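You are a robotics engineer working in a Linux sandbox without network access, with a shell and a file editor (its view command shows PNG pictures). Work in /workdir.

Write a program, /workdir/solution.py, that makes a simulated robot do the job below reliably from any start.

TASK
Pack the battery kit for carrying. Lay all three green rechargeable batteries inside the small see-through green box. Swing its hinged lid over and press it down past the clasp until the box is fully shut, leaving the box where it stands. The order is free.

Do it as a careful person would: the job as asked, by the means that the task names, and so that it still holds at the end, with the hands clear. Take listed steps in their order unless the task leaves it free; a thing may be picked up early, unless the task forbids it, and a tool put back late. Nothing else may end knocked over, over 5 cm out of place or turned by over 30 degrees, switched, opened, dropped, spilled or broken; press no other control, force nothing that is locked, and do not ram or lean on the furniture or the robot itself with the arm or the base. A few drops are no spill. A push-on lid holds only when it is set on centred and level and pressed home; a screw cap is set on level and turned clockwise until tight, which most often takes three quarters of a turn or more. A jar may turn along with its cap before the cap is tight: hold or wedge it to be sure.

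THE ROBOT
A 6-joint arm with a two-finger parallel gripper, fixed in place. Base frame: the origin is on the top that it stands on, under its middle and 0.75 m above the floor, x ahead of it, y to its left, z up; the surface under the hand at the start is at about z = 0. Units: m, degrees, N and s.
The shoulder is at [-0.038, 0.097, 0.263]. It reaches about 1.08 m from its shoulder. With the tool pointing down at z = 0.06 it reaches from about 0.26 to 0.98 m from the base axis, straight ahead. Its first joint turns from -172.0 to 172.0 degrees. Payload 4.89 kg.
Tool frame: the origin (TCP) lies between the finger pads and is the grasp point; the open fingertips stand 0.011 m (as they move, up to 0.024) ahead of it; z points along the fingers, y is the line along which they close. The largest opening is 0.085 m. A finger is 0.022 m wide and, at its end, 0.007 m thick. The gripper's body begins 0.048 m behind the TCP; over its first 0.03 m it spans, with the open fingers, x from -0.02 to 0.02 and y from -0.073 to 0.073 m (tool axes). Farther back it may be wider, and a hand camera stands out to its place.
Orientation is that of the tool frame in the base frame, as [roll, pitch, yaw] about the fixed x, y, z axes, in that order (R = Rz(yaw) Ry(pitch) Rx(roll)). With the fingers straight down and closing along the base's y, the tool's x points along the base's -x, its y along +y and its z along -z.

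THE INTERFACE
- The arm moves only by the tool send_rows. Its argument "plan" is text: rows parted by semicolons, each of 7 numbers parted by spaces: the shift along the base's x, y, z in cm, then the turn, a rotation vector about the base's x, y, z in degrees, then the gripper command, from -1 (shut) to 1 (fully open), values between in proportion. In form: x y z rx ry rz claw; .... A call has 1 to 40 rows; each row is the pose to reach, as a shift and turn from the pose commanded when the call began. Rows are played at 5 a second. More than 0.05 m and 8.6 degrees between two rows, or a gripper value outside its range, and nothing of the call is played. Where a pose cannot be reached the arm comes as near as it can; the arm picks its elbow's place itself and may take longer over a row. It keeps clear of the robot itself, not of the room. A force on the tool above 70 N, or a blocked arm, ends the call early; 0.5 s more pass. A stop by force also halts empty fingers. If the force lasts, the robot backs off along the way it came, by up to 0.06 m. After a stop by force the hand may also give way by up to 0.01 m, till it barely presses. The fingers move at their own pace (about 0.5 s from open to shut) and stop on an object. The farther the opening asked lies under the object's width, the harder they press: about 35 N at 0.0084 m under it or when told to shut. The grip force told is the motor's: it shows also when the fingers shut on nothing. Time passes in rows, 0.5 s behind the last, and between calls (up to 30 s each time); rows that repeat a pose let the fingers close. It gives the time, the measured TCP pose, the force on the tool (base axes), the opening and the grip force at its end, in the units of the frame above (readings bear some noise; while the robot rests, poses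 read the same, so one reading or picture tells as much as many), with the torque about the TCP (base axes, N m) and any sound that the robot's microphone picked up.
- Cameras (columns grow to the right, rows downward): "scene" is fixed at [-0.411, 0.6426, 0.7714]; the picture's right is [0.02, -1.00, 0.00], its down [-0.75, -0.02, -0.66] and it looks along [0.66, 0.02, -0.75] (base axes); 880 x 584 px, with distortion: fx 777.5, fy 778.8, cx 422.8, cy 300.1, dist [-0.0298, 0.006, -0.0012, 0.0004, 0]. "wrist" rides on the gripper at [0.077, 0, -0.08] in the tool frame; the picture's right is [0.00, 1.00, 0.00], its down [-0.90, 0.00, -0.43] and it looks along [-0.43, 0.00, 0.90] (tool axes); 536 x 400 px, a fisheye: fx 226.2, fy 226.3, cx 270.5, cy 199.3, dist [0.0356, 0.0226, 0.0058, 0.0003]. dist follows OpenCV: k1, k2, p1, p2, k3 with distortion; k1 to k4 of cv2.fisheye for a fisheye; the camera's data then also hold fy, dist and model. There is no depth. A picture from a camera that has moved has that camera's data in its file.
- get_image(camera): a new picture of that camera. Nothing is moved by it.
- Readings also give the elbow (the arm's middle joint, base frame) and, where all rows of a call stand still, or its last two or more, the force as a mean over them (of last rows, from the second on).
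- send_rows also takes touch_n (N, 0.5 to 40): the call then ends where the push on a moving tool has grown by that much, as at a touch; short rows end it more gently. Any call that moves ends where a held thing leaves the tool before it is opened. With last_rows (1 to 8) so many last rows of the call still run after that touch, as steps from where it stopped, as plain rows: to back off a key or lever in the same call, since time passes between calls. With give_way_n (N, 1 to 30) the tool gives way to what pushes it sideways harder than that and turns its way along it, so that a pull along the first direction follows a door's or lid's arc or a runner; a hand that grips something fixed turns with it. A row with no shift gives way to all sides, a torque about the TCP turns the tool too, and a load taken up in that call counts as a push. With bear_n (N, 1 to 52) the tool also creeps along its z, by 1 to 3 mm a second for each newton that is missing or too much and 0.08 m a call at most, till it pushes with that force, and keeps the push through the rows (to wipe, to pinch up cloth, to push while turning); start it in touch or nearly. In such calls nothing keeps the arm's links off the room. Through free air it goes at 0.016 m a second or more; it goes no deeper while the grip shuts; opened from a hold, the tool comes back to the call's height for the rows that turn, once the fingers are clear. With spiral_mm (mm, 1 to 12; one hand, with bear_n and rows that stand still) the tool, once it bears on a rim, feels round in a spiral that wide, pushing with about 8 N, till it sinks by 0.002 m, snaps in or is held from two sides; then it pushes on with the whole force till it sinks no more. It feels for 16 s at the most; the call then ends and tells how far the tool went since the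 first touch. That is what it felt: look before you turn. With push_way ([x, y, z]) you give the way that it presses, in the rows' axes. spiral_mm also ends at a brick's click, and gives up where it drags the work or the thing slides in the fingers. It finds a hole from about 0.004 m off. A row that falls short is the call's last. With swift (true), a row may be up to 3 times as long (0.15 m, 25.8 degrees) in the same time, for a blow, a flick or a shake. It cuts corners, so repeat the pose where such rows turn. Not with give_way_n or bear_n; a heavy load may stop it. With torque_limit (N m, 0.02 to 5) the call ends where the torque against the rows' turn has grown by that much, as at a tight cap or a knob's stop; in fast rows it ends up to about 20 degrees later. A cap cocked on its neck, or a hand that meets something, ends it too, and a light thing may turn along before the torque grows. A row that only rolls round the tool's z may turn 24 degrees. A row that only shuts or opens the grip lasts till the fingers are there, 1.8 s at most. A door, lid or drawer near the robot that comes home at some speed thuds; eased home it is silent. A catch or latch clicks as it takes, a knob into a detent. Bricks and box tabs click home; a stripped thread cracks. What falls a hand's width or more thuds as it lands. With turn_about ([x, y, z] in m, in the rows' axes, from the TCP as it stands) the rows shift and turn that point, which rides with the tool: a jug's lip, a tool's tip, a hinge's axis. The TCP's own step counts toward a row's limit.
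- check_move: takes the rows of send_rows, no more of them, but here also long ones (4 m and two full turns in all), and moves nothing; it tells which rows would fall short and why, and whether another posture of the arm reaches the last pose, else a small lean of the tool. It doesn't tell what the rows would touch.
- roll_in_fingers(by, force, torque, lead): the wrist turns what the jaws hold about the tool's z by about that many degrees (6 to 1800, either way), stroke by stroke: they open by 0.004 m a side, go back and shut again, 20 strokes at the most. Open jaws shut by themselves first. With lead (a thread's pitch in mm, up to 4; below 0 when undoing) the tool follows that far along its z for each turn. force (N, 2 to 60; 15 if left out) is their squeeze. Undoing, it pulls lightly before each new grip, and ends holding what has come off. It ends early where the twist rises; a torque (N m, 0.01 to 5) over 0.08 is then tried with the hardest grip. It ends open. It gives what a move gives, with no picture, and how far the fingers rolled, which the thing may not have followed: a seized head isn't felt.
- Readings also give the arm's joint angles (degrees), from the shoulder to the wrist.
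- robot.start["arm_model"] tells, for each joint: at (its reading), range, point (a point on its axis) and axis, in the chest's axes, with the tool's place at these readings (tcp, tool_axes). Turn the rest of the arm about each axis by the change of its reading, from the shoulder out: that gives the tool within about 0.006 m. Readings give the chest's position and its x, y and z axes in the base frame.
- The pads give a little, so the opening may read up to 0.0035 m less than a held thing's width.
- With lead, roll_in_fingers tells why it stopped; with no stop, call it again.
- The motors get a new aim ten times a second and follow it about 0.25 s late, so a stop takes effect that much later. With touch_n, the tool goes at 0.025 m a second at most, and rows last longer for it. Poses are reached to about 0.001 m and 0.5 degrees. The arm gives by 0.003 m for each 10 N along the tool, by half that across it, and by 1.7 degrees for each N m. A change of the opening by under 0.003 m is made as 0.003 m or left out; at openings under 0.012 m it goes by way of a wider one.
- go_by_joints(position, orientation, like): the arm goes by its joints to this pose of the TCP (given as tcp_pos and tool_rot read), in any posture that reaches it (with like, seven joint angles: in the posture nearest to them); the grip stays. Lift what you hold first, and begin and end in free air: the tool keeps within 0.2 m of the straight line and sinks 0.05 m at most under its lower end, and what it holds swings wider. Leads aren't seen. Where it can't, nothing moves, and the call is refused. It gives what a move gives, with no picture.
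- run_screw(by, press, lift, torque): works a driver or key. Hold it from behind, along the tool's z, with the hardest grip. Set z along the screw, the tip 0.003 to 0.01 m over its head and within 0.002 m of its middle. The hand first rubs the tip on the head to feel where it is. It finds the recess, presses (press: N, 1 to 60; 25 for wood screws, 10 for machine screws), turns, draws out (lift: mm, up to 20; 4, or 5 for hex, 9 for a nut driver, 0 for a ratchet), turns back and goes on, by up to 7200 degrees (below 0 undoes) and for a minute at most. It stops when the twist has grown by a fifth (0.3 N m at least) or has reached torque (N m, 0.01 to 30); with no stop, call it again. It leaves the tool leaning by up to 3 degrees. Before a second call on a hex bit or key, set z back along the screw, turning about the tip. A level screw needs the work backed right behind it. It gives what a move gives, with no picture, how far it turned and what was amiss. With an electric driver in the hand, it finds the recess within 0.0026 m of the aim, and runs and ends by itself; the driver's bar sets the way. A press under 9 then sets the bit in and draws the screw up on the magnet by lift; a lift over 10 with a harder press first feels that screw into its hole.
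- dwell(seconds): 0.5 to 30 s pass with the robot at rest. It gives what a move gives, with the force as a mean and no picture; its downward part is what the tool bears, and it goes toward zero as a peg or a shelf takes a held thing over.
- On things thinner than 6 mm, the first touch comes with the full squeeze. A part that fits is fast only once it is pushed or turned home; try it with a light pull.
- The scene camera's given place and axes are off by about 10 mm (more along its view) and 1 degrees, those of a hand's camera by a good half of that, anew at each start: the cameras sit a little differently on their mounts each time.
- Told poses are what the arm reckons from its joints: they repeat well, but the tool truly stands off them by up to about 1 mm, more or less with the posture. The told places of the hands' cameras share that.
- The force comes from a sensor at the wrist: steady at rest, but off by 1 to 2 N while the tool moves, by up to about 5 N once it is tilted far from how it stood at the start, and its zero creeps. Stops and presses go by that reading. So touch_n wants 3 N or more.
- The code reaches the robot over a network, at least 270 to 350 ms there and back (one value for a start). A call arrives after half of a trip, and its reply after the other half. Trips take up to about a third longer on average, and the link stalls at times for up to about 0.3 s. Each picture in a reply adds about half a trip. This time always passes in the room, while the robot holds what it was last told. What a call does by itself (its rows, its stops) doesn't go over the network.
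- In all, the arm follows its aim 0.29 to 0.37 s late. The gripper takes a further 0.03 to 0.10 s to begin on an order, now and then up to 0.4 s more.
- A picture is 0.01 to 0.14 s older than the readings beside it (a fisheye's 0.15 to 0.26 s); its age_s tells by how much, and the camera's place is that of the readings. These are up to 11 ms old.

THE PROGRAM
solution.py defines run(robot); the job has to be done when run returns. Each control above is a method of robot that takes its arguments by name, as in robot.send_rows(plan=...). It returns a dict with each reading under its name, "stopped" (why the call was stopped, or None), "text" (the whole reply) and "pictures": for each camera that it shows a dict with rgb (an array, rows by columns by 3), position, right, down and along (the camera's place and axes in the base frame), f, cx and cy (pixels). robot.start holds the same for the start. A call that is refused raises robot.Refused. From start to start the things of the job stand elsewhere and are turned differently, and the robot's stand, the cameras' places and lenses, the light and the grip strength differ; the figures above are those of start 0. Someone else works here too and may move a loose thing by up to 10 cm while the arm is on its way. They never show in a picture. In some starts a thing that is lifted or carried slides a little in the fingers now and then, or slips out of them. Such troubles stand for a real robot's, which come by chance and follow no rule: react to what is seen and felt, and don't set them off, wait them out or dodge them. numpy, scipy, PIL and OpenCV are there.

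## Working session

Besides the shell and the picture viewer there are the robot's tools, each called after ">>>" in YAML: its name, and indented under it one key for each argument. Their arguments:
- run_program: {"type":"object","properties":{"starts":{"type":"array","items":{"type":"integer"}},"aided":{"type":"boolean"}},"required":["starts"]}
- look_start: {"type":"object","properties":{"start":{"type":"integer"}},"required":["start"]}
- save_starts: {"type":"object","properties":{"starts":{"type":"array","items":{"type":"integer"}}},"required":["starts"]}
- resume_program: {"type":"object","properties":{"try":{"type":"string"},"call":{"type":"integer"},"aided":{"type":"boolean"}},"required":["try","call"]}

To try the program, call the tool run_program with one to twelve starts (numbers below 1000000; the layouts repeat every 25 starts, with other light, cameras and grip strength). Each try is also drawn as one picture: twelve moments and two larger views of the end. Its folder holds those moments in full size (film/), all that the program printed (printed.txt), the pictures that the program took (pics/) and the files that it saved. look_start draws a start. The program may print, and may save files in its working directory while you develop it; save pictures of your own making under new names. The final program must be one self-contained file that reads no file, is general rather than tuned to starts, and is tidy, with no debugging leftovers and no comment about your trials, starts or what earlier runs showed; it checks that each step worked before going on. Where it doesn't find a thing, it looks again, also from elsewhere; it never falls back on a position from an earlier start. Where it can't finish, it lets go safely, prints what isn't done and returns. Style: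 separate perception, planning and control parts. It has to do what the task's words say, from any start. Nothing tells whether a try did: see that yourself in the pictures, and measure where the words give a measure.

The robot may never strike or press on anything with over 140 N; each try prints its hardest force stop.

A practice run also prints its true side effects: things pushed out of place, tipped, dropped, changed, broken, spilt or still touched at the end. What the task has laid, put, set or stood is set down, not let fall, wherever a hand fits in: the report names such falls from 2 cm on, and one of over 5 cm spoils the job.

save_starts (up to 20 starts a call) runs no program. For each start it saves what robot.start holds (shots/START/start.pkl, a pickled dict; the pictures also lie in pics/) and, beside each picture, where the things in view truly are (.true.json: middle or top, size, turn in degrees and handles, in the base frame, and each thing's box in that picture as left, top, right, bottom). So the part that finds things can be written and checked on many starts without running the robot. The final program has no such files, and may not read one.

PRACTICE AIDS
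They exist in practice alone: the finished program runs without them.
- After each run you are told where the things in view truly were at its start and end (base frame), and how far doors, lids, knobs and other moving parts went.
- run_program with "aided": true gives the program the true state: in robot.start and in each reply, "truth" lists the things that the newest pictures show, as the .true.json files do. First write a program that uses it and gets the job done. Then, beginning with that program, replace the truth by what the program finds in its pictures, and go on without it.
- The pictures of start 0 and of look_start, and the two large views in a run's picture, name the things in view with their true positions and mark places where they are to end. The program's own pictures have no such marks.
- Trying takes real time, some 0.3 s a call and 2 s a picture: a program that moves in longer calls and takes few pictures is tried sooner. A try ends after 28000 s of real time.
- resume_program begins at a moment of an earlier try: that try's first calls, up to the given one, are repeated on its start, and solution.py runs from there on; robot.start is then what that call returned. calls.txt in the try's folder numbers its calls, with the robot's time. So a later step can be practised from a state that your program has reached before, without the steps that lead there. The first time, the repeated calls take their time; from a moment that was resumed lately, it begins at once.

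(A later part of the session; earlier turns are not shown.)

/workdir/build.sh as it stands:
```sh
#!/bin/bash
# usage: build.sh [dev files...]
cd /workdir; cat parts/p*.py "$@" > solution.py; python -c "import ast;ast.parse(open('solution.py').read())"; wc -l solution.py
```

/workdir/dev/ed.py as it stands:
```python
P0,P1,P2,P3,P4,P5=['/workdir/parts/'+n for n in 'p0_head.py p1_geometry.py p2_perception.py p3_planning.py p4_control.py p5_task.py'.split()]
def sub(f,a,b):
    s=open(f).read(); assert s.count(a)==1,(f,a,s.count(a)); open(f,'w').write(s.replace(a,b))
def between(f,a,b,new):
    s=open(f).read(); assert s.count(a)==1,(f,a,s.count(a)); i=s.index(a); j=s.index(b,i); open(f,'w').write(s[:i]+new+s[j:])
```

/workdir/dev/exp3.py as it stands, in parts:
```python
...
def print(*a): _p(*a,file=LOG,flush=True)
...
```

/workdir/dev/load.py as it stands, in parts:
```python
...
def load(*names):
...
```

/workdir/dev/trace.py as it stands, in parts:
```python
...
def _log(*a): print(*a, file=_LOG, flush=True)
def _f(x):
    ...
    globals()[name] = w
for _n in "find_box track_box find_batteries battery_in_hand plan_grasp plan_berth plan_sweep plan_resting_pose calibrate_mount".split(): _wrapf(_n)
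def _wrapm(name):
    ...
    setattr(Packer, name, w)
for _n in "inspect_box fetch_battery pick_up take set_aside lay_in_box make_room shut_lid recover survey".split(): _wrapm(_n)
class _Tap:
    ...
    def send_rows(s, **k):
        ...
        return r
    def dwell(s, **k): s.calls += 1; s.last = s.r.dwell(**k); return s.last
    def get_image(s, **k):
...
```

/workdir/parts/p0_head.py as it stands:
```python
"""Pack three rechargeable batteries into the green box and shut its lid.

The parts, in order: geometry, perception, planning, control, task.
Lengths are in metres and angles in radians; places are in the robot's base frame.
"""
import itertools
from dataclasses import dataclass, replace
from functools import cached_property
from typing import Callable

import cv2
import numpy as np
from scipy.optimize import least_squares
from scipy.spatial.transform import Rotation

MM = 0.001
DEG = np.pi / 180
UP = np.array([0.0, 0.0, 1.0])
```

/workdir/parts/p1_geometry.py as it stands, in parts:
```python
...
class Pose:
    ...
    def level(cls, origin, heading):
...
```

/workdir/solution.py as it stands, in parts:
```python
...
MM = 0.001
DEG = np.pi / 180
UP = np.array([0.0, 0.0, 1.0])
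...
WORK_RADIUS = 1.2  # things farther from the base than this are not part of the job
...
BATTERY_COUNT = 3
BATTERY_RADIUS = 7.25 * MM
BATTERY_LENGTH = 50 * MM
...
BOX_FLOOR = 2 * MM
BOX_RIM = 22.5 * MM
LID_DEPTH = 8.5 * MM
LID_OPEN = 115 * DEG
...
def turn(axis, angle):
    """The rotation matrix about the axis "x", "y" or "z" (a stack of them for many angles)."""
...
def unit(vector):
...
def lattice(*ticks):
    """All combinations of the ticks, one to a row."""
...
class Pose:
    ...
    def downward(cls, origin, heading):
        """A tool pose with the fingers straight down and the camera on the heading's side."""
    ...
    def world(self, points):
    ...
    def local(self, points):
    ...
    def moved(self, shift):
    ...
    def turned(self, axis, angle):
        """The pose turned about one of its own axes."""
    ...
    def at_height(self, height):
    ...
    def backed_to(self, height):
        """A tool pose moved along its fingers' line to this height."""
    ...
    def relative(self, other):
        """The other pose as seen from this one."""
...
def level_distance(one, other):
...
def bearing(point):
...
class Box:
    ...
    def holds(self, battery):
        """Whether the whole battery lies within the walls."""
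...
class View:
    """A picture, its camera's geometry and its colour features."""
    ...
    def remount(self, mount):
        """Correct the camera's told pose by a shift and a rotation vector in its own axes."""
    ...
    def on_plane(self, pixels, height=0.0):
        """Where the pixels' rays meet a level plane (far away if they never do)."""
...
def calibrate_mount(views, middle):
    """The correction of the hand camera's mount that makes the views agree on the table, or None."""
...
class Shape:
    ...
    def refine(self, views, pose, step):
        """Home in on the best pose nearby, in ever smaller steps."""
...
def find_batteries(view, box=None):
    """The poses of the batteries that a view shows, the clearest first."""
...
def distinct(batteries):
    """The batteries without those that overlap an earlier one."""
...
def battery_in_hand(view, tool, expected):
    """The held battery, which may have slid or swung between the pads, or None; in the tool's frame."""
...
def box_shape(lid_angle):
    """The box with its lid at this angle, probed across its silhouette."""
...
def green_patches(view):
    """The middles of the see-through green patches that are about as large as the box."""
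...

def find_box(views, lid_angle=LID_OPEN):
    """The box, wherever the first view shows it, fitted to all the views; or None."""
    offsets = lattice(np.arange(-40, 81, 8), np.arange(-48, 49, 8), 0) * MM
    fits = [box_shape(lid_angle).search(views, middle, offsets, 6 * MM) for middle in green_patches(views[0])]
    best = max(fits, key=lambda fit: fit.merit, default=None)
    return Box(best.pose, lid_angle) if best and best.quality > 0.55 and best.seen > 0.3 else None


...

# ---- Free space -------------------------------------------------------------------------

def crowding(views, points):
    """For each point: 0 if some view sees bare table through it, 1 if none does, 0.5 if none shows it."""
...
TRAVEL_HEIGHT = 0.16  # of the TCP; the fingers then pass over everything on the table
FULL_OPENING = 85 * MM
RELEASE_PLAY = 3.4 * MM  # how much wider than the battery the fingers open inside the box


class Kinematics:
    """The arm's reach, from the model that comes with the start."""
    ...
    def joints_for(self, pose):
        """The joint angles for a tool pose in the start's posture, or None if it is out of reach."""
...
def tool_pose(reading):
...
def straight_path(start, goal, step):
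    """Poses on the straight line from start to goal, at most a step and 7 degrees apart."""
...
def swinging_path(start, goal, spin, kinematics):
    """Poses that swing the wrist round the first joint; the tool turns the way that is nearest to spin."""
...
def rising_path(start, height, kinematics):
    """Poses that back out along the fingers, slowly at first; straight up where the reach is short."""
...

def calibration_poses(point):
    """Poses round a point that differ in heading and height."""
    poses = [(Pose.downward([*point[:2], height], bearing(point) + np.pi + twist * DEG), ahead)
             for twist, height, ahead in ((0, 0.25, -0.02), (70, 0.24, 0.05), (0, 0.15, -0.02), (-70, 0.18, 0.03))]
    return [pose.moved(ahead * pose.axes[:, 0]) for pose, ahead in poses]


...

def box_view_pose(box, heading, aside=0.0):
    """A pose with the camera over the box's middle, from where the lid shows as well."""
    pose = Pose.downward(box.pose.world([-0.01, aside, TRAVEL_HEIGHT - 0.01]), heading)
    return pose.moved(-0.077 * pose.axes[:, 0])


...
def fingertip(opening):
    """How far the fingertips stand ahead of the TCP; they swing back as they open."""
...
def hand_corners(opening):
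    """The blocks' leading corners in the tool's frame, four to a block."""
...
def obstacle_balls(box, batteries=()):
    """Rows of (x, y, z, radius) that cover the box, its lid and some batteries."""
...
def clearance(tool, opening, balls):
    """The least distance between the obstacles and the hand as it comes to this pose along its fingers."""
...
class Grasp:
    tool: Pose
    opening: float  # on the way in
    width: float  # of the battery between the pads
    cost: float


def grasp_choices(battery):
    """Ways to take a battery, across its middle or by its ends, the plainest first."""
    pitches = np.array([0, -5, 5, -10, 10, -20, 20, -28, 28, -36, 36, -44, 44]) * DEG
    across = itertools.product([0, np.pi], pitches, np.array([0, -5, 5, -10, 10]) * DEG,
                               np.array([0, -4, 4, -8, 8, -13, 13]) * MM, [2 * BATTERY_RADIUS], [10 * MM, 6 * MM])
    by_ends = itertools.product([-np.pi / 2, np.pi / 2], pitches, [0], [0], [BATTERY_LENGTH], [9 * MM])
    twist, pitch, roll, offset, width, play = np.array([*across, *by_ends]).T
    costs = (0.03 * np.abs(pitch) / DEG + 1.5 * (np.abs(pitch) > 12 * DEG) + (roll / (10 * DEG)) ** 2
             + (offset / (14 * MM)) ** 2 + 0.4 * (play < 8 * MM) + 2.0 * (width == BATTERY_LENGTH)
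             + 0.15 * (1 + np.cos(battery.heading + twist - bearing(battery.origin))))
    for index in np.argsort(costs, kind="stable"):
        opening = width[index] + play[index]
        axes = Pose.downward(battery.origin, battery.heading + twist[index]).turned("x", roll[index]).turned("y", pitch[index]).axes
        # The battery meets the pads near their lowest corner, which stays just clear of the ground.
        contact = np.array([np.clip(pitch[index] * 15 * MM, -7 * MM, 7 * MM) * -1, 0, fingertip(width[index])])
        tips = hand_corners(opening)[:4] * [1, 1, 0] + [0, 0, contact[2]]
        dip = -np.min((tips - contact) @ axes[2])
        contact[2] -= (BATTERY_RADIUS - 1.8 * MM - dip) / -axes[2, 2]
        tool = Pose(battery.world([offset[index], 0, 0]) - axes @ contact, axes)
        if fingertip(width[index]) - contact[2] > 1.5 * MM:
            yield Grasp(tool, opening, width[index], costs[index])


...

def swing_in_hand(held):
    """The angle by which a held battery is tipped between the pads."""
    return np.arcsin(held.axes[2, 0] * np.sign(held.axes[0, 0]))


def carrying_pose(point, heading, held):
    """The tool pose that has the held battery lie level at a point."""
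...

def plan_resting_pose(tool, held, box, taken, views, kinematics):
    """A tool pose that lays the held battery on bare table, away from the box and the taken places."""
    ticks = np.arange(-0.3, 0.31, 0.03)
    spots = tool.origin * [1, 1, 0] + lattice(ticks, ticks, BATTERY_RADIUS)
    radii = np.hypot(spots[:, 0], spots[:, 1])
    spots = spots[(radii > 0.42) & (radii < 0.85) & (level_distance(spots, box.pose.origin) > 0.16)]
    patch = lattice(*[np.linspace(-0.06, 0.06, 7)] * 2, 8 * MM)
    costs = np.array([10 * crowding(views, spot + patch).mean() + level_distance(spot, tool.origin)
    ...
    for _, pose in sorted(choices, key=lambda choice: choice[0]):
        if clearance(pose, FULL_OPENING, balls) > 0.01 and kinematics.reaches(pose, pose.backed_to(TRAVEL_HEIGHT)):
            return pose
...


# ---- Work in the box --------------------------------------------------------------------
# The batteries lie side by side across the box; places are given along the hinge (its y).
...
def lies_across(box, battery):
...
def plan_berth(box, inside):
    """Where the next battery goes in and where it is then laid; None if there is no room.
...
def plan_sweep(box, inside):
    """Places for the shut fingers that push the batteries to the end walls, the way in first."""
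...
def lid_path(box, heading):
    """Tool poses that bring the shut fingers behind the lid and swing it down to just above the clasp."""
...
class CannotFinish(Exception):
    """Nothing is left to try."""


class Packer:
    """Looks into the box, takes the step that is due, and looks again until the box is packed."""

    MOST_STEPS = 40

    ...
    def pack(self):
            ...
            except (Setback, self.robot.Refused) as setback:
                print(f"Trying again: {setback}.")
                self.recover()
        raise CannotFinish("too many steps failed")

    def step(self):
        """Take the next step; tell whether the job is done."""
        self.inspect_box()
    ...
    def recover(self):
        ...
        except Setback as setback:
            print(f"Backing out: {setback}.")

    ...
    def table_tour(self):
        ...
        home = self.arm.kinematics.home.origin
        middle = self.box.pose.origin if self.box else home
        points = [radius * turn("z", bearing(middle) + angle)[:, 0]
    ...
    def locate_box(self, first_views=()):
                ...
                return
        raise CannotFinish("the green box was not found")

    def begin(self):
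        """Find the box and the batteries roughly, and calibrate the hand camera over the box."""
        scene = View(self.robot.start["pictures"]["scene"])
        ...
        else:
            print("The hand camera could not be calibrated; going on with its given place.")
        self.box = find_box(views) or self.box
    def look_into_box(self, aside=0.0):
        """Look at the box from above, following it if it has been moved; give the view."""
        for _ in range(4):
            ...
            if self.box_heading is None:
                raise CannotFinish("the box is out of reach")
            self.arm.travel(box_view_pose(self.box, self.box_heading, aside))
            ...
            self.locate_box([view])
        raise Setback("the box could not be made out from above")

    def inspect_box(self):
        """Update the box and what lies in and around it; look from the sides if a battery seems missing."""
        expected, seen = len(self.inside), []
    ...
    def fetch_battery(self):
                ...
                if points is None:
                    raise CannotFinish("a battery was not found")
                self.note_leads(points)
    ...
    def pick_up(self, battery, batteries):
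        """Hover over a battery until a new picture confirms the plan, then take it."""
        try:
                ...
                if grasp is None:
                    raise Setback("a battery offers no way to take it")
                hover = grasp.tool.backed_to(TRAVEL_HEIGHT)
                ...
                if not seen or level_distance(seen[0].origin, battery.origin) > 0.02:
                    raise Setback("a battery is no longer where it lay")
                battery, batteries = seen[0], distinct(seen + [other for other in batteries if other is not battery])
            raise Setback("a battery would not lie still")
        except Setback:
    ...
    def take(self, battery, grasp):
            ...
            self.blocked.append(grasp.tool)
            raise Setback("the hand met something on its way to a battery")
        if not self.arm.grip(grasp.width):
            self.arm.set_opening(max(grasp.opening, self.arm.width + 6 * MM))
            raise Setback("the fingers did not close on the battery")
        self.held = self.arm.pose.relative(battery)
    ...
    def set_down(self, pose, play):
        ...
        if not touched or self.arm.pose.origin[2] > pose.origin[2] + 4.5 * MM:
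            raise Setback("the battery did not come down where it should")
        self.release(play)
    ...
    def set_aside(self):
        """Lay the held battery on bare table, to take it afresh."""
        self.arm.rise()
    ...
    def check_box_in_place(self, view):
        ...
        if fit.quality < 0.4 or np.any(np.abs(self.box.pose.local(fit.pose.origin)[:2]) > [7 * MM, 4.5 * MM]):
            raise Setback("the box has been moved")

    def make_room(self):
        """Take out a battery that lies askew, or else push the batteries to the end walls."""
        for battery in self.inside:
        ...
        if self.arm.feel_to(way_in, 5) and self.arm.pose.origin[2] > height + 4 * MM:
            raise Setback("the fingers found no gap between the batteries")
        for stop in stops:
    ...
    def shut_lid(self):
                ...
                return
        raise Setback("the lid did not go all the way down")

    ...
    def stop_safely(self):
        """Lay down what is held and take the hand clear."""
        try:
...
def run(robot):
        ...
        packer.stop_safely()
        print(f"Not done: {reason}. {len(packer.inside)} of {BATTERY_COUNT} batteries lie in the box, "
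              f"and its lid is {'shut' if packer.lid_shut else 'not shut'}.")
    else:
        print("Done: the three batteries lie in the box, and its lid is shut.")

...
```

```bash
cd /workdir/dev && cp -r ../parts ../out/parts_v2 && python - <<'E'
from ed import *
# ---------------- perception
between(P2,"def find_box(views","# ---- Free space",'''def find_box(views, lid_angles=(LID_OPEN,)):
    """The box, wherever the first view shows it, fitted to all the views; or None."""
    offsets = lattice(np.arange(-40, 81, 8), np.arange(-48, 49, 8), 0) * MM
    trials = [(box_shape(angle).search(views, middle, offsets, 6 * MM), angle)
              for middle in green_patches(views[0]) for angle in lid_angles]
    fit, angle = max(trials, key=lambda trial: trial[0].merit, default=(None, None))
    return Box(fit.pose, angle) if fit and fit.is_box else None


def track_box(view, box):
    """The box, if it still stands about where it stood, with its lid's angle checked; or None."""
    def trial_with(angle):
        return box_shape(angle).refine([view], box.pose, 3 * MM), angle

    known = trial_with(box.lid_angle)
    best = max(map(trial_with, np.linspace(0, LID_OPEN, 24)), key=lambda trial: trial[0].merit)
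    fit, angle = best if best[0].quality > known[0].quality + 0.1 else known
    return Box(fit.pose, angle) if fit.is_box else None


def box_has_moved(view, box):
    """Whether a close view shows the box too far from its place to lay a battery in."""
    fit = box_shape(box.lid_angle).refine([view], box.pose, 3 * MM)
    return fit.quality < 0.4 or bool(np.any(np.abs(box.pose.local(fit.pose.origin)[:2]) > [7 * MM, 4.5 * MM]))


''')
sub(P2,"Box(fit.pose, angle) if fit and fit.is_box else None","Box(fit.pose, angle) if fit and shows_box(fit) else None")
sub(P2,"Box(fit.pose, angle) if fit.is_box else None","Box(fit.pose, angle) if shows_box(fit) else None")
sub(P2,"def find_box(views",'''def shows_box(fit):
    return fit.quality > 0.55 and fit.seen > 0.3


def find_box(views''')
open(P2,'a').write('''

def is_open_table(views, point):
    """Whether the views show mostly bare table for a hand's breadth round a point."""
    ticks = np.linspace(-0.14, 0.14, 11)
    return crowding(views, point * [1, 1, 0] + lattice(ticks, ticks, 0)).mean() < 0.25
''')
# ---------------- planning
between(P3,"def calibration_poses","def box_view_pose",'''def eased(point, distance):
    """The point, moved that far towards where the arm has the most freedom."""
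    easy = 0.6 * turn("z", bearing(point) / 2)[:, 0]
    return point + distance * unit(easy - point * [1, 1, 0])


def calibration_poses(point):
    """Poses round a point that differ in heading and height, the highest first."""
    poses = []
    for twist, height, ahead in ((0, 0.25, -0.02), (70, 0.24, 0.05), (0, 0.15, -0.02), (-70, 0.18, 0.03)):
        pose = Pose.downward([*point[:2], height], bearing(point) + np.pi + twist * DEG)
        poses.append(pose.moved(ahead * pose.axes[:, 0]))
    return poses


def survey_pose(point, twist=0.0):
    """A pose that shows a point's surroundings, keeping the hand on the robot's side of it."""
    radius = np.hypot(*point[:2])
    lean = np.interp(radius, [0.4, 0.6, 0.95, WORK_RADIUS], [0, 15, 15, 35]) * DEG
    upright = Pose.downward([*point[:2], TRAVEL_HEIGHT + 0.01], bearing(point) + np.pi + twist)
    return upright.moved(0.25 * np.tan(lean) * upright.axes[:, 0]).turned("y", -lean)


def survey_poses(point):
    """Poses to look at a point from, the best first."""
    return [survey_pose(eased(point, distance), twist)
            for distance in (0.0, 0.08, 0.16) for twist in (0.0, 50 * DEG)]


def table_tour(middle):
    """Points whose surveys cover the table round a point, the nearest first."""
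    points = [radius * turn("z", bearing(middle) + angle)[:, 0]
              for radius in (0.42, 0.66, 0.9) for angle in np.arange(-3, 4) * 0.2 / radius]
    return sorted(points, key=lambda point: level_distance(point, middle))


''')
between(P3,"def grasp_choices","def swing_in_hand",'''def grasp_pose(battery, twist, pitch, roll, offset, width, opening):
    """The tool pose that meets the battery low on the pads, their lowest corner just clear of the ground.

    None if the battery would then lie at the pads' very edge.
    """
    axes = Pose.downward(battery.origin, battery.heading + twist).turned("x", roll).turned("y", pitch).axes
    across = np.clip(-15 * MM * pitch, -7 * MM, 7 * MM)
    tips = hand_corners(opening)[:4, :2] - [across, 0]
    dip = -np.min(tips @ axes[2, :2])
    depth = (BATTERY_RADIUS - GROUND_GAP - dip) / -axes[2, 2]
    contact = np.array([across, 0, fingertip(width) - depth])
    return Pose(battery.world([offset, 0, 0]) - axes @ contact, axes) if depth > 1.5 * MM else None


def grasp_choices(battery):
    """Ways to take a battery, across its middle or by its ends, the plainest first."""
    pitches = np.array([0, -5, 5, -10, 10, -20, 20, -28, 28, -36, 36, -44, 44]) * DEG
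    rolls = np.array([0, -5, 5, -10, 10]) * DEG
    offsets = np.array([0, -4, 4, -8, 8, -13, 13]) * MM
    across = itertools.product([0, np.pi], pitches, rolls, offsets, [2 * BATTERY_RADIUS], [10 * MM, 6 * MM])
    by_ends = itertools.product([-np.pi / 2, np.pi / 2], pitches, [0], [0], [BATTERY_LENGTH], [9 * MM])
    twist, pitch, roll, offset, width, play = np.array([*across, *by_ends]).T
    costs = (0.03 * np.abs(pitch) / DEG + 1.5 * (np.abs(pitch) > MOST_PITCH_IN_BOX) + (roll / (10 * DEG)) ** 2
             + (offset / (14 * MM)) ** 2 + 0.4 * (play < 8 * MM) + 2.0 * (width == BATTERY_LENGTH)
             + 0.15 * (1 + np.cos(battery.heading + twist - bearing(battery.origin))))
    for i in np.argsort(costs, kind="stable"):
        tool = grasp_pose(battery, twist[i], pitch[i], roll[i], offset[i], width[i], width[i] + play[i])
        if tool:
            yield Grasp(tool, width[i] + play[i], width[i], costs[i])


def clear_grasps(battery, balls, views, blocked):
    """The grasps that keep clear of the obstacles and are unlike the blocked ones, the best first."""
    waiting = []
    for grasp in grasp_choices(battery):
        while waiting and waiting[0].cost <= grasp.cost:
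            yield waiting.pop(0)
        hand = hand_corners(grasp.opening)
        corners, room = grasp.tool.world(hand), clearance(grasp.tool, grasp.opening, balls)
        tried = any(np.linalg.norm(corners - other.world(hand), axis=1).mean() < 12 * MM for other in blocked)
        if room > 1.5 * MM and corners[12:, 2].min() > 20 * MM and not tried:
            cost = grasp.cost + 0.5 * max(6 - room / MM, 0) + 3 * crowding(views, corners[4:]).mean()
            waiting = sorted(waiting + [replace(grasp, cost=cost)], key=lambda other: other.cost)
    yield from waiting


def plan_grasp(battery, balls, views, blocked, reaches):
    """The best clear grasp that the arm reaches, or None."""
    refused = []
    for grasp in clear_grasps(battery, balls, views, blocked):
        if not any(np.allclose(grasp.tool.axes, axes) for axes in refused):
            if reaches(grasp.hover, grasp.tool.moved(-5 * MM * UP)):
                return grasp
            refused.append(grasp.tool.axes)
    return None


''')
sub(P3,'''    cost: float

''','''    cost: float

    @property
    def hover(self):
        return self.tool.backed_to(TRAVEL_HEIGHT)

''')
sub(P3,"RELEASE_PLAY = 3.4 * MM  # how much wider than the battery the fingers open inside the box\n",
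"""GROUND_GAP = 1.8 * MM  # under the fingertips as they take a battery
RELEASE_OPENING = 2 * BATTERY_RADIUS + 3 * MM  # inside the box
MOST_PITCH_IN_BOX = 12 * DEG  # a battery taken with more pitch is laid down and taken afresh
""")
sub(P3,"def plan_resting_pose(tool, held, box, taken, views, kinematics):","def plan_resting_pose(tool, held, box, taken, views, reaches):")
sub(P3,"away from the box and the taken places.","away from the box and the taken places; or None.")
between(P3,"        if clearance(pose, FULL_OPENING, balls) > 0.01","# ---- Work in the box",'''        if clearance(pose, FULL_OPENING, balls) > 0.01 and reaches(pose.backed_to(TRAVEL_HEIGHT), pose):
            return pose
    return None


''')
E
cat > ../parts/p4_control.py <<'E'


# ======================================================================================
# Control
# ======================================================================================

class Setback(Exception):
    """A step did not work; the job can go on from a fresh look."""


def rows_text(start, poses, opening):
    """The rows that lead through the poses, as shifts and turns from the start."""
    rows, swing = [], np.zeros(3)
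    for pose in poses:
        short_way = Rotation.from_matrix(pose.axes @ start.axes.T).as_rotvec(degrees=True)
        ways = np.array([short_way, short_way - 360 * unit(short_way + 1e-9)])
        swing = ways[np.argmin(np.linalg.norm(ways - swing, axis=1))]
        rows.append([*(pose.origin - start.origin) * 100, *swing, 2 * opening / FULL_OPENING - 1])
    return "; ".join(" ".join(f"{number:.3f}" for number in row) for row in rows)


class Arm:
    """Moves of the tool and the fingers, each checked against the readings."""

    ROWS_PER_CALL = 20  # keeps a call's turn under half a circle

    def __init__(self, robot):
        self.robot = robot
        self.reading = robot.start
        self.kinematics = Kinematics(robot.start)
        self.opening = FULL_OPENING
        self.holding = False

    @property
    def pose(self):
        return tool_pose(self.reading)

    @property
    def width(self):
        return self.reading["gripper_width"]

    def distance_to(self, pose):
        return np.linalg.norm(self.pose.origin - pose.origin)

    def _play(self, poses, **guards):
        """Play the poses as rows and come to rest at the last; tell whether they ran to their end."""
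        poses = poses + poses[-1:]
        for first in range(0, len(poses), self.ROWS_PER_CALL):
            plan = rows_text(self.pose, poses[first:first + self.ROWS_PER_CALL], self.opening)
            self.reading = self.robot.send_rows(plan=plan, **guards)
            if self.holding and self.width < BATTERY_RADIUS:
                self.holding = False
                raise Setback("the battery slipped out of the fingers")
            if self.reading["stopped"]:
                return False
        if self.distance_to(poses[-1]) > 6 * MM:
            raise Setback("a move fell short")
        return True

    def _way_to(self, goal):
        """The swing to a pose, turning the wrist the way that its joint's range allows."""
        joints = self.kinematics.joints_for(goal)
        if joints is None:
            raise Setback("a pose is out of reach")
        now = np.radians(self.reading["joint angles"])
        spin = (joints[0] - now[0]) - (joints[-1] - now[-1])
        return swinging_path(self.pose, goal, spin, self.kinematics)

    def reaches(self, first, *others):
        """Whether the arm can travel to the first pose and go on to the others without meeting the robot."""
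        if not self.kinematics.reaches(first, *others):
            return False
        plan = rows_text(self.pose, self._way_to(first)[3::4] + [first, *others], self.opening)
        return "would fall short" not in self.robot.check_move(plan=plan)

    def follow(self, poses):
        if not self._play(poses):
            raise Setback(f"a move was stopped ({self.reading['stopped']})")

    def move(self, goal, step=0.03):
        self.follow(straight_path(self.pose, goal, step))

    def feel_to(self, goal, force, step=5 * MM):
        """Go slowly towards the goal until the tool touches something; tell whether it did."""
        return not self._play(straight_path(self.pose, goal, step), touch_n=force)

    def rise(self, height=TRAVEL_HEIGHT):
        if self.pose.origin[2] < height - 5 * MM:
            self.follow(rising_path(self.pose, height, self.kinematics))

    def travel(self, goal):
        """Go to a pose in free air, over everything on the table."""
        self.rise(min(goal.origin[2], TRAVEL_HEIGHT - 0.01))
        self.follow(self._way_to(goal))

    def set_opening(self, opening):
        self.holding = False
        if opening != self.opening:
            self.opening = opening
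            self._play([self.pose])

    def grip(self, width):
        """Shut the fingers; tell whether they hold something of this width."""
        self.set_opening(0)
        self.holding = abs(self.width - width) < 4 * MM
        return self.holding

    def release(self, opening):
        """Open the fingers, and a little more if they still seem to touch what they held."""
        gripped = self.width
        self.set_opening(opening)
        if self.width < gripped + 2 * MM:
            self.set_opening(opening + 3 * MM)

    def settle(self):
        """Let the fingers and anything that fell come to rest."""
        self.reading = self.robot.dwell(seconds=1.5)
        self.holding = self.holding and self.width > BATTERY_RADIUS


class Cameras:
    """Pictures as views, with the hand camera's mount corrected."""

    def __init__(self, robot):
        self.robot = robot
        self.mount = np.zeros(6)
        self.overview = View(robot.start["pictures"]["scene"])  # the scene camera's newest view
        self.recent = []  # the hand camera's newest views

    def scene(self):
        self.overview = View(self.robot.get_image(camera="scene")["pictures"]["scene"])
        return self.overview

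    def wrist(self):
        view = View(self.robot.get_image(camera="wrist")["pictures"]["wrist"], self.mount)
        self.recent = self.recent[-5:] + [view]
        return view

    def calibrate(self, views, middle):
        """Find the mount from views of the table round a point; tell whether that worked."""
        mount = calibrate_mount(views, middle)
        if mount is not None:
            self.mount = mount
        for view in views:
            view.remount(self.mount)
        return mount is not None
E
cat > ../parts/p5_task.py <<'E'


# ======================================================================================
# Task
# ======================================================================================

class CannotFinish(Exception):
    """Nothing is left to try."""


class Packer:
    """Looks into the box, takes the step that is due, and looks again until the box is packed."""

    MOST_STEPS = 40
    SAME_PLACE = 0.045  # rough places this near to each other are taken for one

    def __init__(self, robot):
        self.robot = robot
        self.arm = Arm(robot)
        self.cameras = Cameras(robot)
        self.prepared = False
        self.box = None
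        self.box_heading = None  # of the tool while it works at the box
        self.inside = []  # the batteries in the box
        self.leads = []  # places where a loose battery may lie
        self.blocked = []  # tool poses that did not get through to a battery
        self.held = None  # the battery in the fingers, in the tool's frame
        self.lid_shut = False

    def pack(self):
        for _ in range(self.MOST_STEPS):
            try:
                if self.step():
                    return
            except (Setback, self.robot.Refused) as setback:
                print(f"Trying again: {setback}.")
                self.recover()
        raise CannotFinish("too many steps failed")

    def step(self):
        """Take the next step; tell whether the job is done."""
        if not self.prepared:
            self.prepare()
        self.inspect_box()
        if self.held:
            self.lay_in_box()
        elif self.lid_shut:
            return True
        elif len(self.inside) >= BATTERY_COUNT:
            self.shut_lid()
        elif plan_berth(self.box, self.inside) is None:
            self.make_room()
        else:
            self.fetch_battery()
        return False

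    def recover(self):
        self.arm.settle()
        if self.held and not self.arm.holding:
            self.held = None
            self.leads.insert(0, self.arm.pose.origin * [1, 1, 0])
        try:
            self.arm.rise()
        except (Setback, self.robot.Refused) as setback:
            print(f"Backing out: {setback}.")

    # ---- Finding things ----

    def views_from(self, poses):
        """The hand camera's views from those of the poses that are in reach."""
        for pose in poses:
            if self.arm.reaches(pose):
                self.arm.travel(pose)
                yield self.cameras.wrist()

    def search_views(self):
        """Views of both cameras, with the arm in ever more places over the table."""
        scene = self.cameras.scene()
        yield scene
        middle = self.box.pose.origin if self.box else scene.on_plane(scene.centre)
        tour = (survey_pose(point) for point in table_tour(middle)
                if is_open_table([self.cameras.overview, *self.cameras.recent], point))
        for view in self.views_from(itertools.chain([self.arm.kinematics.home], tour)):
            yield view
            yield self.cameras.scene()

    def locate_box(self, first_view):
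        """Find the box anew, in this view or else in others."""
        lid_angles, nearby = {LID_OPEN}, []
        if self.box:
            lid_angles.add(self.box.lid_angle)
            nearby = calibration_poses(self.box.pose.origin)[:2]
        for view in itertools.chain([first_view], self.views_from(nearby), self.search_views()):
            box = find_box([view], lid_angles)
            if box:
                self.box = box.facing_like(self.box) if self.box else box
                return
        raise CannotFinish("the green box was not found")

    def prepare(self):
        """Find the box and the batteries roughly, and calibrate the hand camera over the box."""
        self.leads = [battery.origin for battery in find_batteries(self.cameras.overview)]
        self.locate_box(self.cameras.overview)
        views = []
        for distance in (0.0, 0.06, 0.12, 0.18):
            middle = eased(self.box.pose.origin, distance)
            views += self.views_from(calibration_poses(middle))
            if len(views) >= 4 and self.cameras.calibrate(views, middle):
                self.box = find_box(views) or self.box
                break
        else:
            print("The hand camera could not be calibrated; going on with its given place.")
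        self.prepared = True

    def look_into_box(self, aside):
        """Look at the box from above, following it if it has been moved; give the view."""
        for _ in range(4):
            for heading in (self.box.pose.heading, self.box.pose.heading + np.pi):
                vantage = box_view_pose(self.box, heading, aside)
                if self.arm.reaches(vantage, Pose.downward(self.box.pose.origin + BOX_RIM * UP, heading)):
                    break
            else:
                raise CannotFinish("the box is out of reach")
            self.arm.travel(vantage)
            view = self.cameras.wrist()
            box = track_box(view, self.box)
            if box:
                self.box_heading = heading + box.pose.heading - self.box.pose.heading
                self.box = box
                return view
            self.locate_box(view)
        raise Setback("the box could not be made out from above")

    def inspect_box(self):
        """Update the box and what lies in and around it; look from the sides if a battery seems missing."""
        expected, seen = len(self.inside), []
        for aside in (0.0, 0.045, -0.045):
            view = self.look_into_box(aside)
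            self.lid_shut = self.lid_shut and self.box.lid_angle < 30 * DEG
            if self.box.lid_angle < 80 * DEG:
                if expected < BATTERY_COUNT:
                    raise Setback("the lid is in the way")
                return
            seen = distinct(seen + find_batteries(view, self.box))
            self.inside = [battery for battery in seen if self.box.holds(battery)]
            if len(self.inside) >= expected:
                break
        self.note_leads(seen)

    def note_leads(self, batteries, except_near=()):
        for battery in batteries:
            known = [*self.leads, *except_near]
            is_new = all(level_distance(battery.origin, place) > self.SAME_PLACE for place in known)
            if is_new and not self.box.holds(battery):
                self.leads.append(battery.origin)

    def survey(self, lead):
        """The loose batteries that show around a lead, the nearest first."""
        for view in itertools.islice(self.views_from(survey_poses(lead)), 2):
            loose = [battery for battery in find_batteries(view, self.box) if not self.box.holds(battery)]
            if loose:
                return sorted(loose, key=lambda battery: level_distance(battery.origin, lead))
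        return []

    def find_loose_batteries(self):
        """Follow the leads, and search for more, until a close view shows loose batteries."""
        search, followed = self.search_views(), []
        while True:
            while not self.leads:
                view = next(search, None)
                if view is None:
                    raise CannotFinish("a battery was not found")
                self.note_leads(find_batteries(view, self.box), followed)
            followed.append(self.leads.pop(0))
            loose = self.survey(followed[-1])
            if loose:
                return loose

    # ---- Handling batteries ----

    def fetch_battery(self):
        """Pick up a loose battery; of several that lie together, the one that is easiest to take."""
        loose = self.find_loose_batteries()
        together = [battery for battery in loose if level_distance(battery.origin, loose[0].origin) < 0.1]
        grasps = [self.grasp_for(battery, loose) for battery in together]
        easiest = together[np.argmin([grasp.cost if grasp else np.inf for grasp in grasps])]
        self.leads = [lead for lead in self.leads
                      if all(level_distance(lead, battery.origin) > self.SAME_PLACE for battery in loose)]
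        self.leads += [battery.origin for battery in loose if battery is not easiest]
        try:
            self.pick_up(easiest, loose)
        except Setback:
            if not self.held:
                self.leads.append(easiest.origin)
            raise

    def grasp_for(self, battery, batteries):
        balls = obstacle_balls(self.box, [other for other in batteries if other is not battery])
        return plan_grasp(battery, balls, self.cameras.recent, self.blocked, self.arm.reaches)

    def pick_up(self, battery, batteries):
        """Hover over a battery until a new picture confirms the plan, then take it."""
        for looks in range(4):
            grasp = self.grasp_for(battery, batteries)
            if grasp is None:
                self.blocked.clear()
                raise Setback("a battery offers no way to take it")
            if looks and self.arm.distance_to(grasp.hover) < 0.03:
                return self.take(battery, grasp)
            self.arm.travel(grasp.hover)
            seen = find_batteries(self.cameras.wrist(), self.box)
            distances = [level_distance(other.origin, battery.origin) for other in seen]
            if min(distances, default=np.inf) > 0.02:
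                raise Setback("a battery is no longer where it lay")
            batteries = distinct(seen + [other for other in batteries if other is not battery])
            battery = seen[np.argmin(distances)]
        raise Setback("a battery would not lie still")

    def take(self, battery, grasp):
        self.arm.set_opening(grasp.opening)
        self.arm.travel(grasp.hover)
        self.blocked.append(grasp.tool)
        self.arm.move(grasp.tool.backed_to(0.09))
        self.arm.feel_to(grasp.tool, 6)
        if self.arm.distance_to(grasp.tool) > 2.5 * MM:
            raise Setback("the hand met something on its way to a battery")
        self.blocked.pop()
        if not self.arm.grip(grasp.width):
            self.arm.release(max(grasp.opening, self.arm.width + 6 * MM))
            raise Setback("the fingers did not close on the battery")
        self.held = self.arm.pose.relative(battery)
        self.inside = [other for other in self.inside if level_distance(other.origin, battery.origin) > BATTERY_RADIUS]
        self.arm.rise()
        if grasp.width == BATTERY_LENGTH or abs(swing_in_hand(self.held)) > MOST_PITCH_IN_BOX:
            self.set_aside()

    def lower(self, pose):
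        """Lower the held battery along the fingers until it touches, at about this pose."""
        touched = self.arm.feel_to(pose.backed_to(pose.origin[2] - 6 * MM), 3.5, 3 * MM)
        if not touched or self.arm.pose.origin[2] > pose.origin[2] + 6.5 * MM:
            raise Setback("the battery did not come down where it should")

    def let_go(self, opening):
        self.held = None
        self.arm.release(opening)
        self.arm.rise()

    def set_aside(self):
        """Lay the held battery on bare table, to take it afresh."""
        self.arm.rise()
        pose = plan_resting_pose(self.arm.pose, self.held, self.box, self.leads, self.cameras.recent, self.arm.reaches)
        if pose is None:
            raise Setback("there is no place to lay a battery down")
        self.arm.travel(pose.backed_to(TRAVEL_HEIGHT))
        self.arm.move(pose.backed_to(0.07))
        if not self.arm.feel_to(pose.backed_to(pose.origin[2] - 0.01), 4, 3 * MM):
            raise Setback("the battery did not touch the table")
        self.leads.insert(0, pose.world(self.held.origin))
        self.let_go(self.arm.width + 6 * MM)

    def berth_poses(self, view):
        """The tool poses to enter the box and to lay the battery, as it is now held; None if it won't go in."""
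        held = battery_in_hand(view, self.arm.pose, self.held)
        berth = plan_berth(self.box, self.inside)
        if held is None or berth is None:
            return None
        entry, rest = (carrying_pose(self.box.pose.world([0, place, BOX_FLOOR + BATTERY_RADIUS]), self.box_heading, held)
                       for place in berth)
        tipped = abs(swing_in_hand(held)) > MOST_PITCH_IN_BOX + 4 * DEG
        if tipped or clearance(entry, RELEASE_OPENING, obstacle_balls(self.box)) < 2 * MM:
            self.held = held
            return None
        return entry, rest

    def lay_in_box(self):
        """Bring the battery over its berth, check the box and the grip from close by, and set it down."""
        poses = self.berth_poses(self.cameras.recent[-1])
        if poses:
            self.arm.move(poses[0].backed_to(TRAVEL_HEIGHT - 0.01))
            self.arm.move(poses[0].backed_to(0.065))
            view = self.cameras.wrist()
            if box_has_moved(view, self.box):
                raise Setback("the box has been moved")
            poses = self.berth_poses(view)
        if not poses:
            return self.set_aside()
        entry, rest = poses
        self.arm.move(entry.backed_to(0.06))
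        self.lower(entry)
        if level_distance(entry.origin, rest.origin) > MM:
            skimming = self.arm.pose.origin[2] + 2.5 * MM
            self.arm.move(entry.backed_to(skimming))
            self.arm.move(rest.backed_to(skimming), 2 * MM)
            self.lower(rest)
        self.inside.append(self.arm.pose @ self.held)
        self.let_go(RELEASE_OPENING)

    def make_room(self):
        """Take out a battery that lies askew, or else push the batteries to the end walls."""
        for battery in self.inside:
            if not lies_across(self.box, battery) and self.grasp_for(battery, self.inside):
                return self.pick_up(battery, self.inside)
        height = BOX_FLOOR + fingertip(0) + 3 * MM
        way_in, *stops = (Pose.downward(self.box.pose.world([0, place, height]), self.box_heading)
                          for place in plan_sweep(self.box, self.inside))
        self.arm.set_opening(0)
        self.arm.move(way_in.at_height(self.arm.pose.origin[2]))
        self.arm.move(way_in.at_height(0.06))
        self.arm.feel_to(way_in, 5)
        if self.arm.distance_to(way_in) > 4 * MM:
            raise Setback("the fingers found no gap between the batteries")
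        for stop in stops:
            self.arm.move(stop, 2 * MM)
        self.arm.rise()

    # ---- The lid ----

    def shut_lid(self):
        """Swing the lid over with the shut fingers and press it until it lies at its shut height."""
        path = lid_path(self.box, self.box_heading)
        self.arm.set_opening(0)
        self.arm.move(path[0].at_height(self.arm.pose.origin[2]))
        self.arm.move(path[0], 0.015)
        self.arm.follow(path)
        self.box = replace(self.box, lid_angle=0.0)
        shut = path[-1].at_height(BOX_RIM + LID_DEPTH + fingertip(0))
        for force in (15, 25, 35):
            if not self.arm.feel_to(shut.moved(-0.012 * UP), force, 2 * MM):
                raise Setback("the fingers missed the lid")
            self.lid_shut = abs(self.arm.pose.origin[2] - shut.origin[2]) < 2.2 * MM
            self.arm.move(path[-1], 5 * MM)
            if self.lid_shut:
                return
        raise Setback("the lid did not go all the way down")

    # ---- Stopping short ----

    def stop_safely(self):
        """Lay down what is held and take the hand clear."""
        for _ in range(3):
            try:
                if self.held:
                    self.set_aside()
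                return self.arm.rise()
            except (Setback, self.robot.Refused) as setback:
                print(f"Stopping: {setback}.")
                self.recover()


def run(robot):
    packer = Packer(robot)
    try:
        packer.pack()
    except CannotFinish as reason:
        packer.stop_safely()
        print(f"Not done: {reason}. {len(packer.inside)} of {BATTERY_COUNT} batteries lie in the box, "
              f"and its lid is {'shut' if packer.lid_shut else 'not shut'}.")
    else:
        print("Done: the three batteries lie in the box, and its lid is shut.")
E
python - <<'E'
from ed import *
open(P1,'a').write('''
    def facing_like(self, other):
        """This box, turned round if it faces away from the other; shut, it looks alike from both sides."""
        reverse = self.lid_angle < 30 * DEG and np.cos(self.pose.heading - other.pose.heading) < 0
        return replace(self, pose=self.pose.turned("z", np.pi)) if reverse else self
''')
s=open('trace.py').read()
s=s.replace("    def dwell(s",'''    def check_move(s, **k):
        r = s.r.check_move(**k); s.calls += 1
        if "would fall short" in r: _log(f"      #{s.calls} check {r['text'][:130]}")
        return r
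    def dwell(s''').replace("find_box track_box","find_box track_box box_has_moved is_open_table").replace("recover survey","recover survey locate_box").replace("if self.box","if self.box")
open('trace.py','w').write(s)
E
cd .. && ./build.sh dev/trace.py && python -m pyflakes solution.py 2>/dev/null | head; awk 'length>120{print FILENAME": "FNR": "length}' parts/*.py
```

```text
1480 solution.py
parts/p2_perception.py: 293: 132
parts/p2_perception.py: 319: 121
parts/p3_planning.py: 167: 121
parts/p5_task.py: 267: 121
```

```bash
cd /workdir && sed -i 's/pose.origin\[2\] - 6 \* MM), 3.5, 3 \* MM)/pose.origin[2] - 6 * MM), 4, 3 * MM)/' parts/p5_task.py && cat > dev/mkfault.py <<'E'
import json,sys
keys={}
for s in range(25):
    T=json.load(open(f'/workdir/shots/{s}/pics/000_scene.true.json'))['things']
    keys[s]=[t['centre'][:2] for t in T if t['name']=='rechargeable battery'][0]
plan={int(a.split('=')[0]):a.split('=')[1] for a in sys.argv[1:]}
open('/workdir/dev/fault.py','w').write(f"\n\n_KEYS={keys}\n_PLAN={plan}\n"+open('/workdir/dev/fault_body.py').read())
E
cat > dev/fault_body.py <<'E'
_run2 = run
def run(robot):
    bats = [t["centre"][:2] for t in robot.start["truth"] if t["name"] == "rechargeable battery"]
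    lay = min(_KEYS, key=lambda k: min(np.hypot(*np.subtract(_KEYS[k], b)) for b in bats))
    G = globals(); rng = np.random.default_rng(int(abs(robot.start["pictures"]["scene"]["f"]) * 1000))
    def hook(cls, name, nth, before=None, after=None):
        fn = getattr(cls, name); c = [0]
        def w(self, *a, **k):
            c[0] += 1; hit = c[0] == nth
            if hit and before: _log("   FAULT", name); a = before(self, *a) or a
            r = fn(self, *a, **k)
            if hit and after: _log("   FAULT after", name); after(self)
            return r
        setattr(cls, name, w)
    def drop(p, *a): p.arm.robot.send_rows(plan="0 0 0 0 0 0 -0.3; 0 0 0 0 0 0 -0.3")
    def shift_box(d):
        def f(p, *a):
            ang = rng.uniform(0, 6.28); new = Pose.level(p.box.pose.origin + d * turn("z", ang)[:, 0], p.box.pose.heading + rng.uniform(-.3, .3))
            p.inside = [new @ p.box.pose.relative(b) for b in p.inside]; p.box_heading += new.heading - p.box.pose.heading; p.box = replace(p.box, pose=new)
            _log("   belief", _f(new))
        return f
    def shift_bat(d):
        def f(p, b, g): s = d * b.axes[:, 1]; return b.moved(s), replace(g, tool=g.tool.moved(s))
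        return f
    for fault in _PLAN.get(lay, "").split(","):
        name, _, n = fault.partition(":"); n = int(n or 1); print("fault", lay, fault)
        if name == "droplift": hook(Packer, "take", n, after=drop)
        if name == "dropview": hook(Packer, "lay_in_box", n, before=drop)
        if name == "dropbox": hook(Packer, "berth_poses", 2 * n, after=drop)
        if name == "drophigh":
            def f(p):
                p.arm.move(Pose.downward(p.box.pose.world([rng.uniform(-.01, .02), rng.uniform(-.04, .04), .14]), p.box_heading + rng.uniform(-.5, .5))); drop(p)
            hook(Packer, "lay_in_box", n, before=f)
        if name == "boxlay": hook(Packer, "lay_in_box", n, before=shift_box(0.05))
        if name == "boxlid": hook(Packer, "shut_lid", 1, before=shift_box(0.01 * n))
        if name == "boxfetch": hook(Packer, "take", n, after=shift_box(0.1))
        if name == "bat": hook(Packer, "take", 1, before=shift_bat(n * MM))
        if name == "giveup":
            def f(p): raise CannotFinish("test")
            hook(Packer, "lay_in_box", n, before=f)
        if name == "berth":
            pb = G["plan_berth"]; G["plan_berth"] = lambda box, inside: pb(box, inside) if len(inside) != 1 or _ST else (-15 * MM, -15 * MM)
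            _ST = []; hook(Packer, "let_go", 2, after=lambda p: _ST.append(1))
        if name == "askew":
            def f(p, rest): p.arm.move(p.arm.pose.moved(p.box.pose.axes[:, 1] * -0.016).turned("z", n * DEG).at_height(0.05)); return (p.arm.pose.at_height(rest.origin[2]),)
            hook(Packer, "lower", 1, before=f)
        if name == "noscene":
            fb, fx = G["find_batteries"], G["find_box"]
            G["find_batteries"] = lambda v, *a: fb(v, *a) if v.on_hand else []
            G["find_box"] = lambda v, *a: fx(v, *a) if v[0].on_hand else None
        if name == "reverse":
            bv = G["box_view_pose"]; G["box_view_pose"] = lambda box, h, a=0: bv(box, h, a) if np.cos(h - box.pose.heading) < 0 else Pose.downward([2, 0, 0.2], 0)
        if name == "nopress":
            ft = Arm.feel_to; _C = []
            def feel(s, goal, force, step=5 * MM):
                if force == 15 and not _C: _C.append(1); return False
                return ft(s, goal, force, step)
            Arm.feel_to = feel
    _run2(robot)
E
python dev/mkfault.py 18=droplift:1,dropbox:3 19=dropview:2,nopress 20=berth,reverse 21=askew:80,boxlid:6 22=noscene 23=boxlay:2,boxfetch:1,bat:12 24=bat:40,giveup:2 17= && ./build.sh dev/trace.py dev/fault.py
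```

```text
1543 solution.py
```

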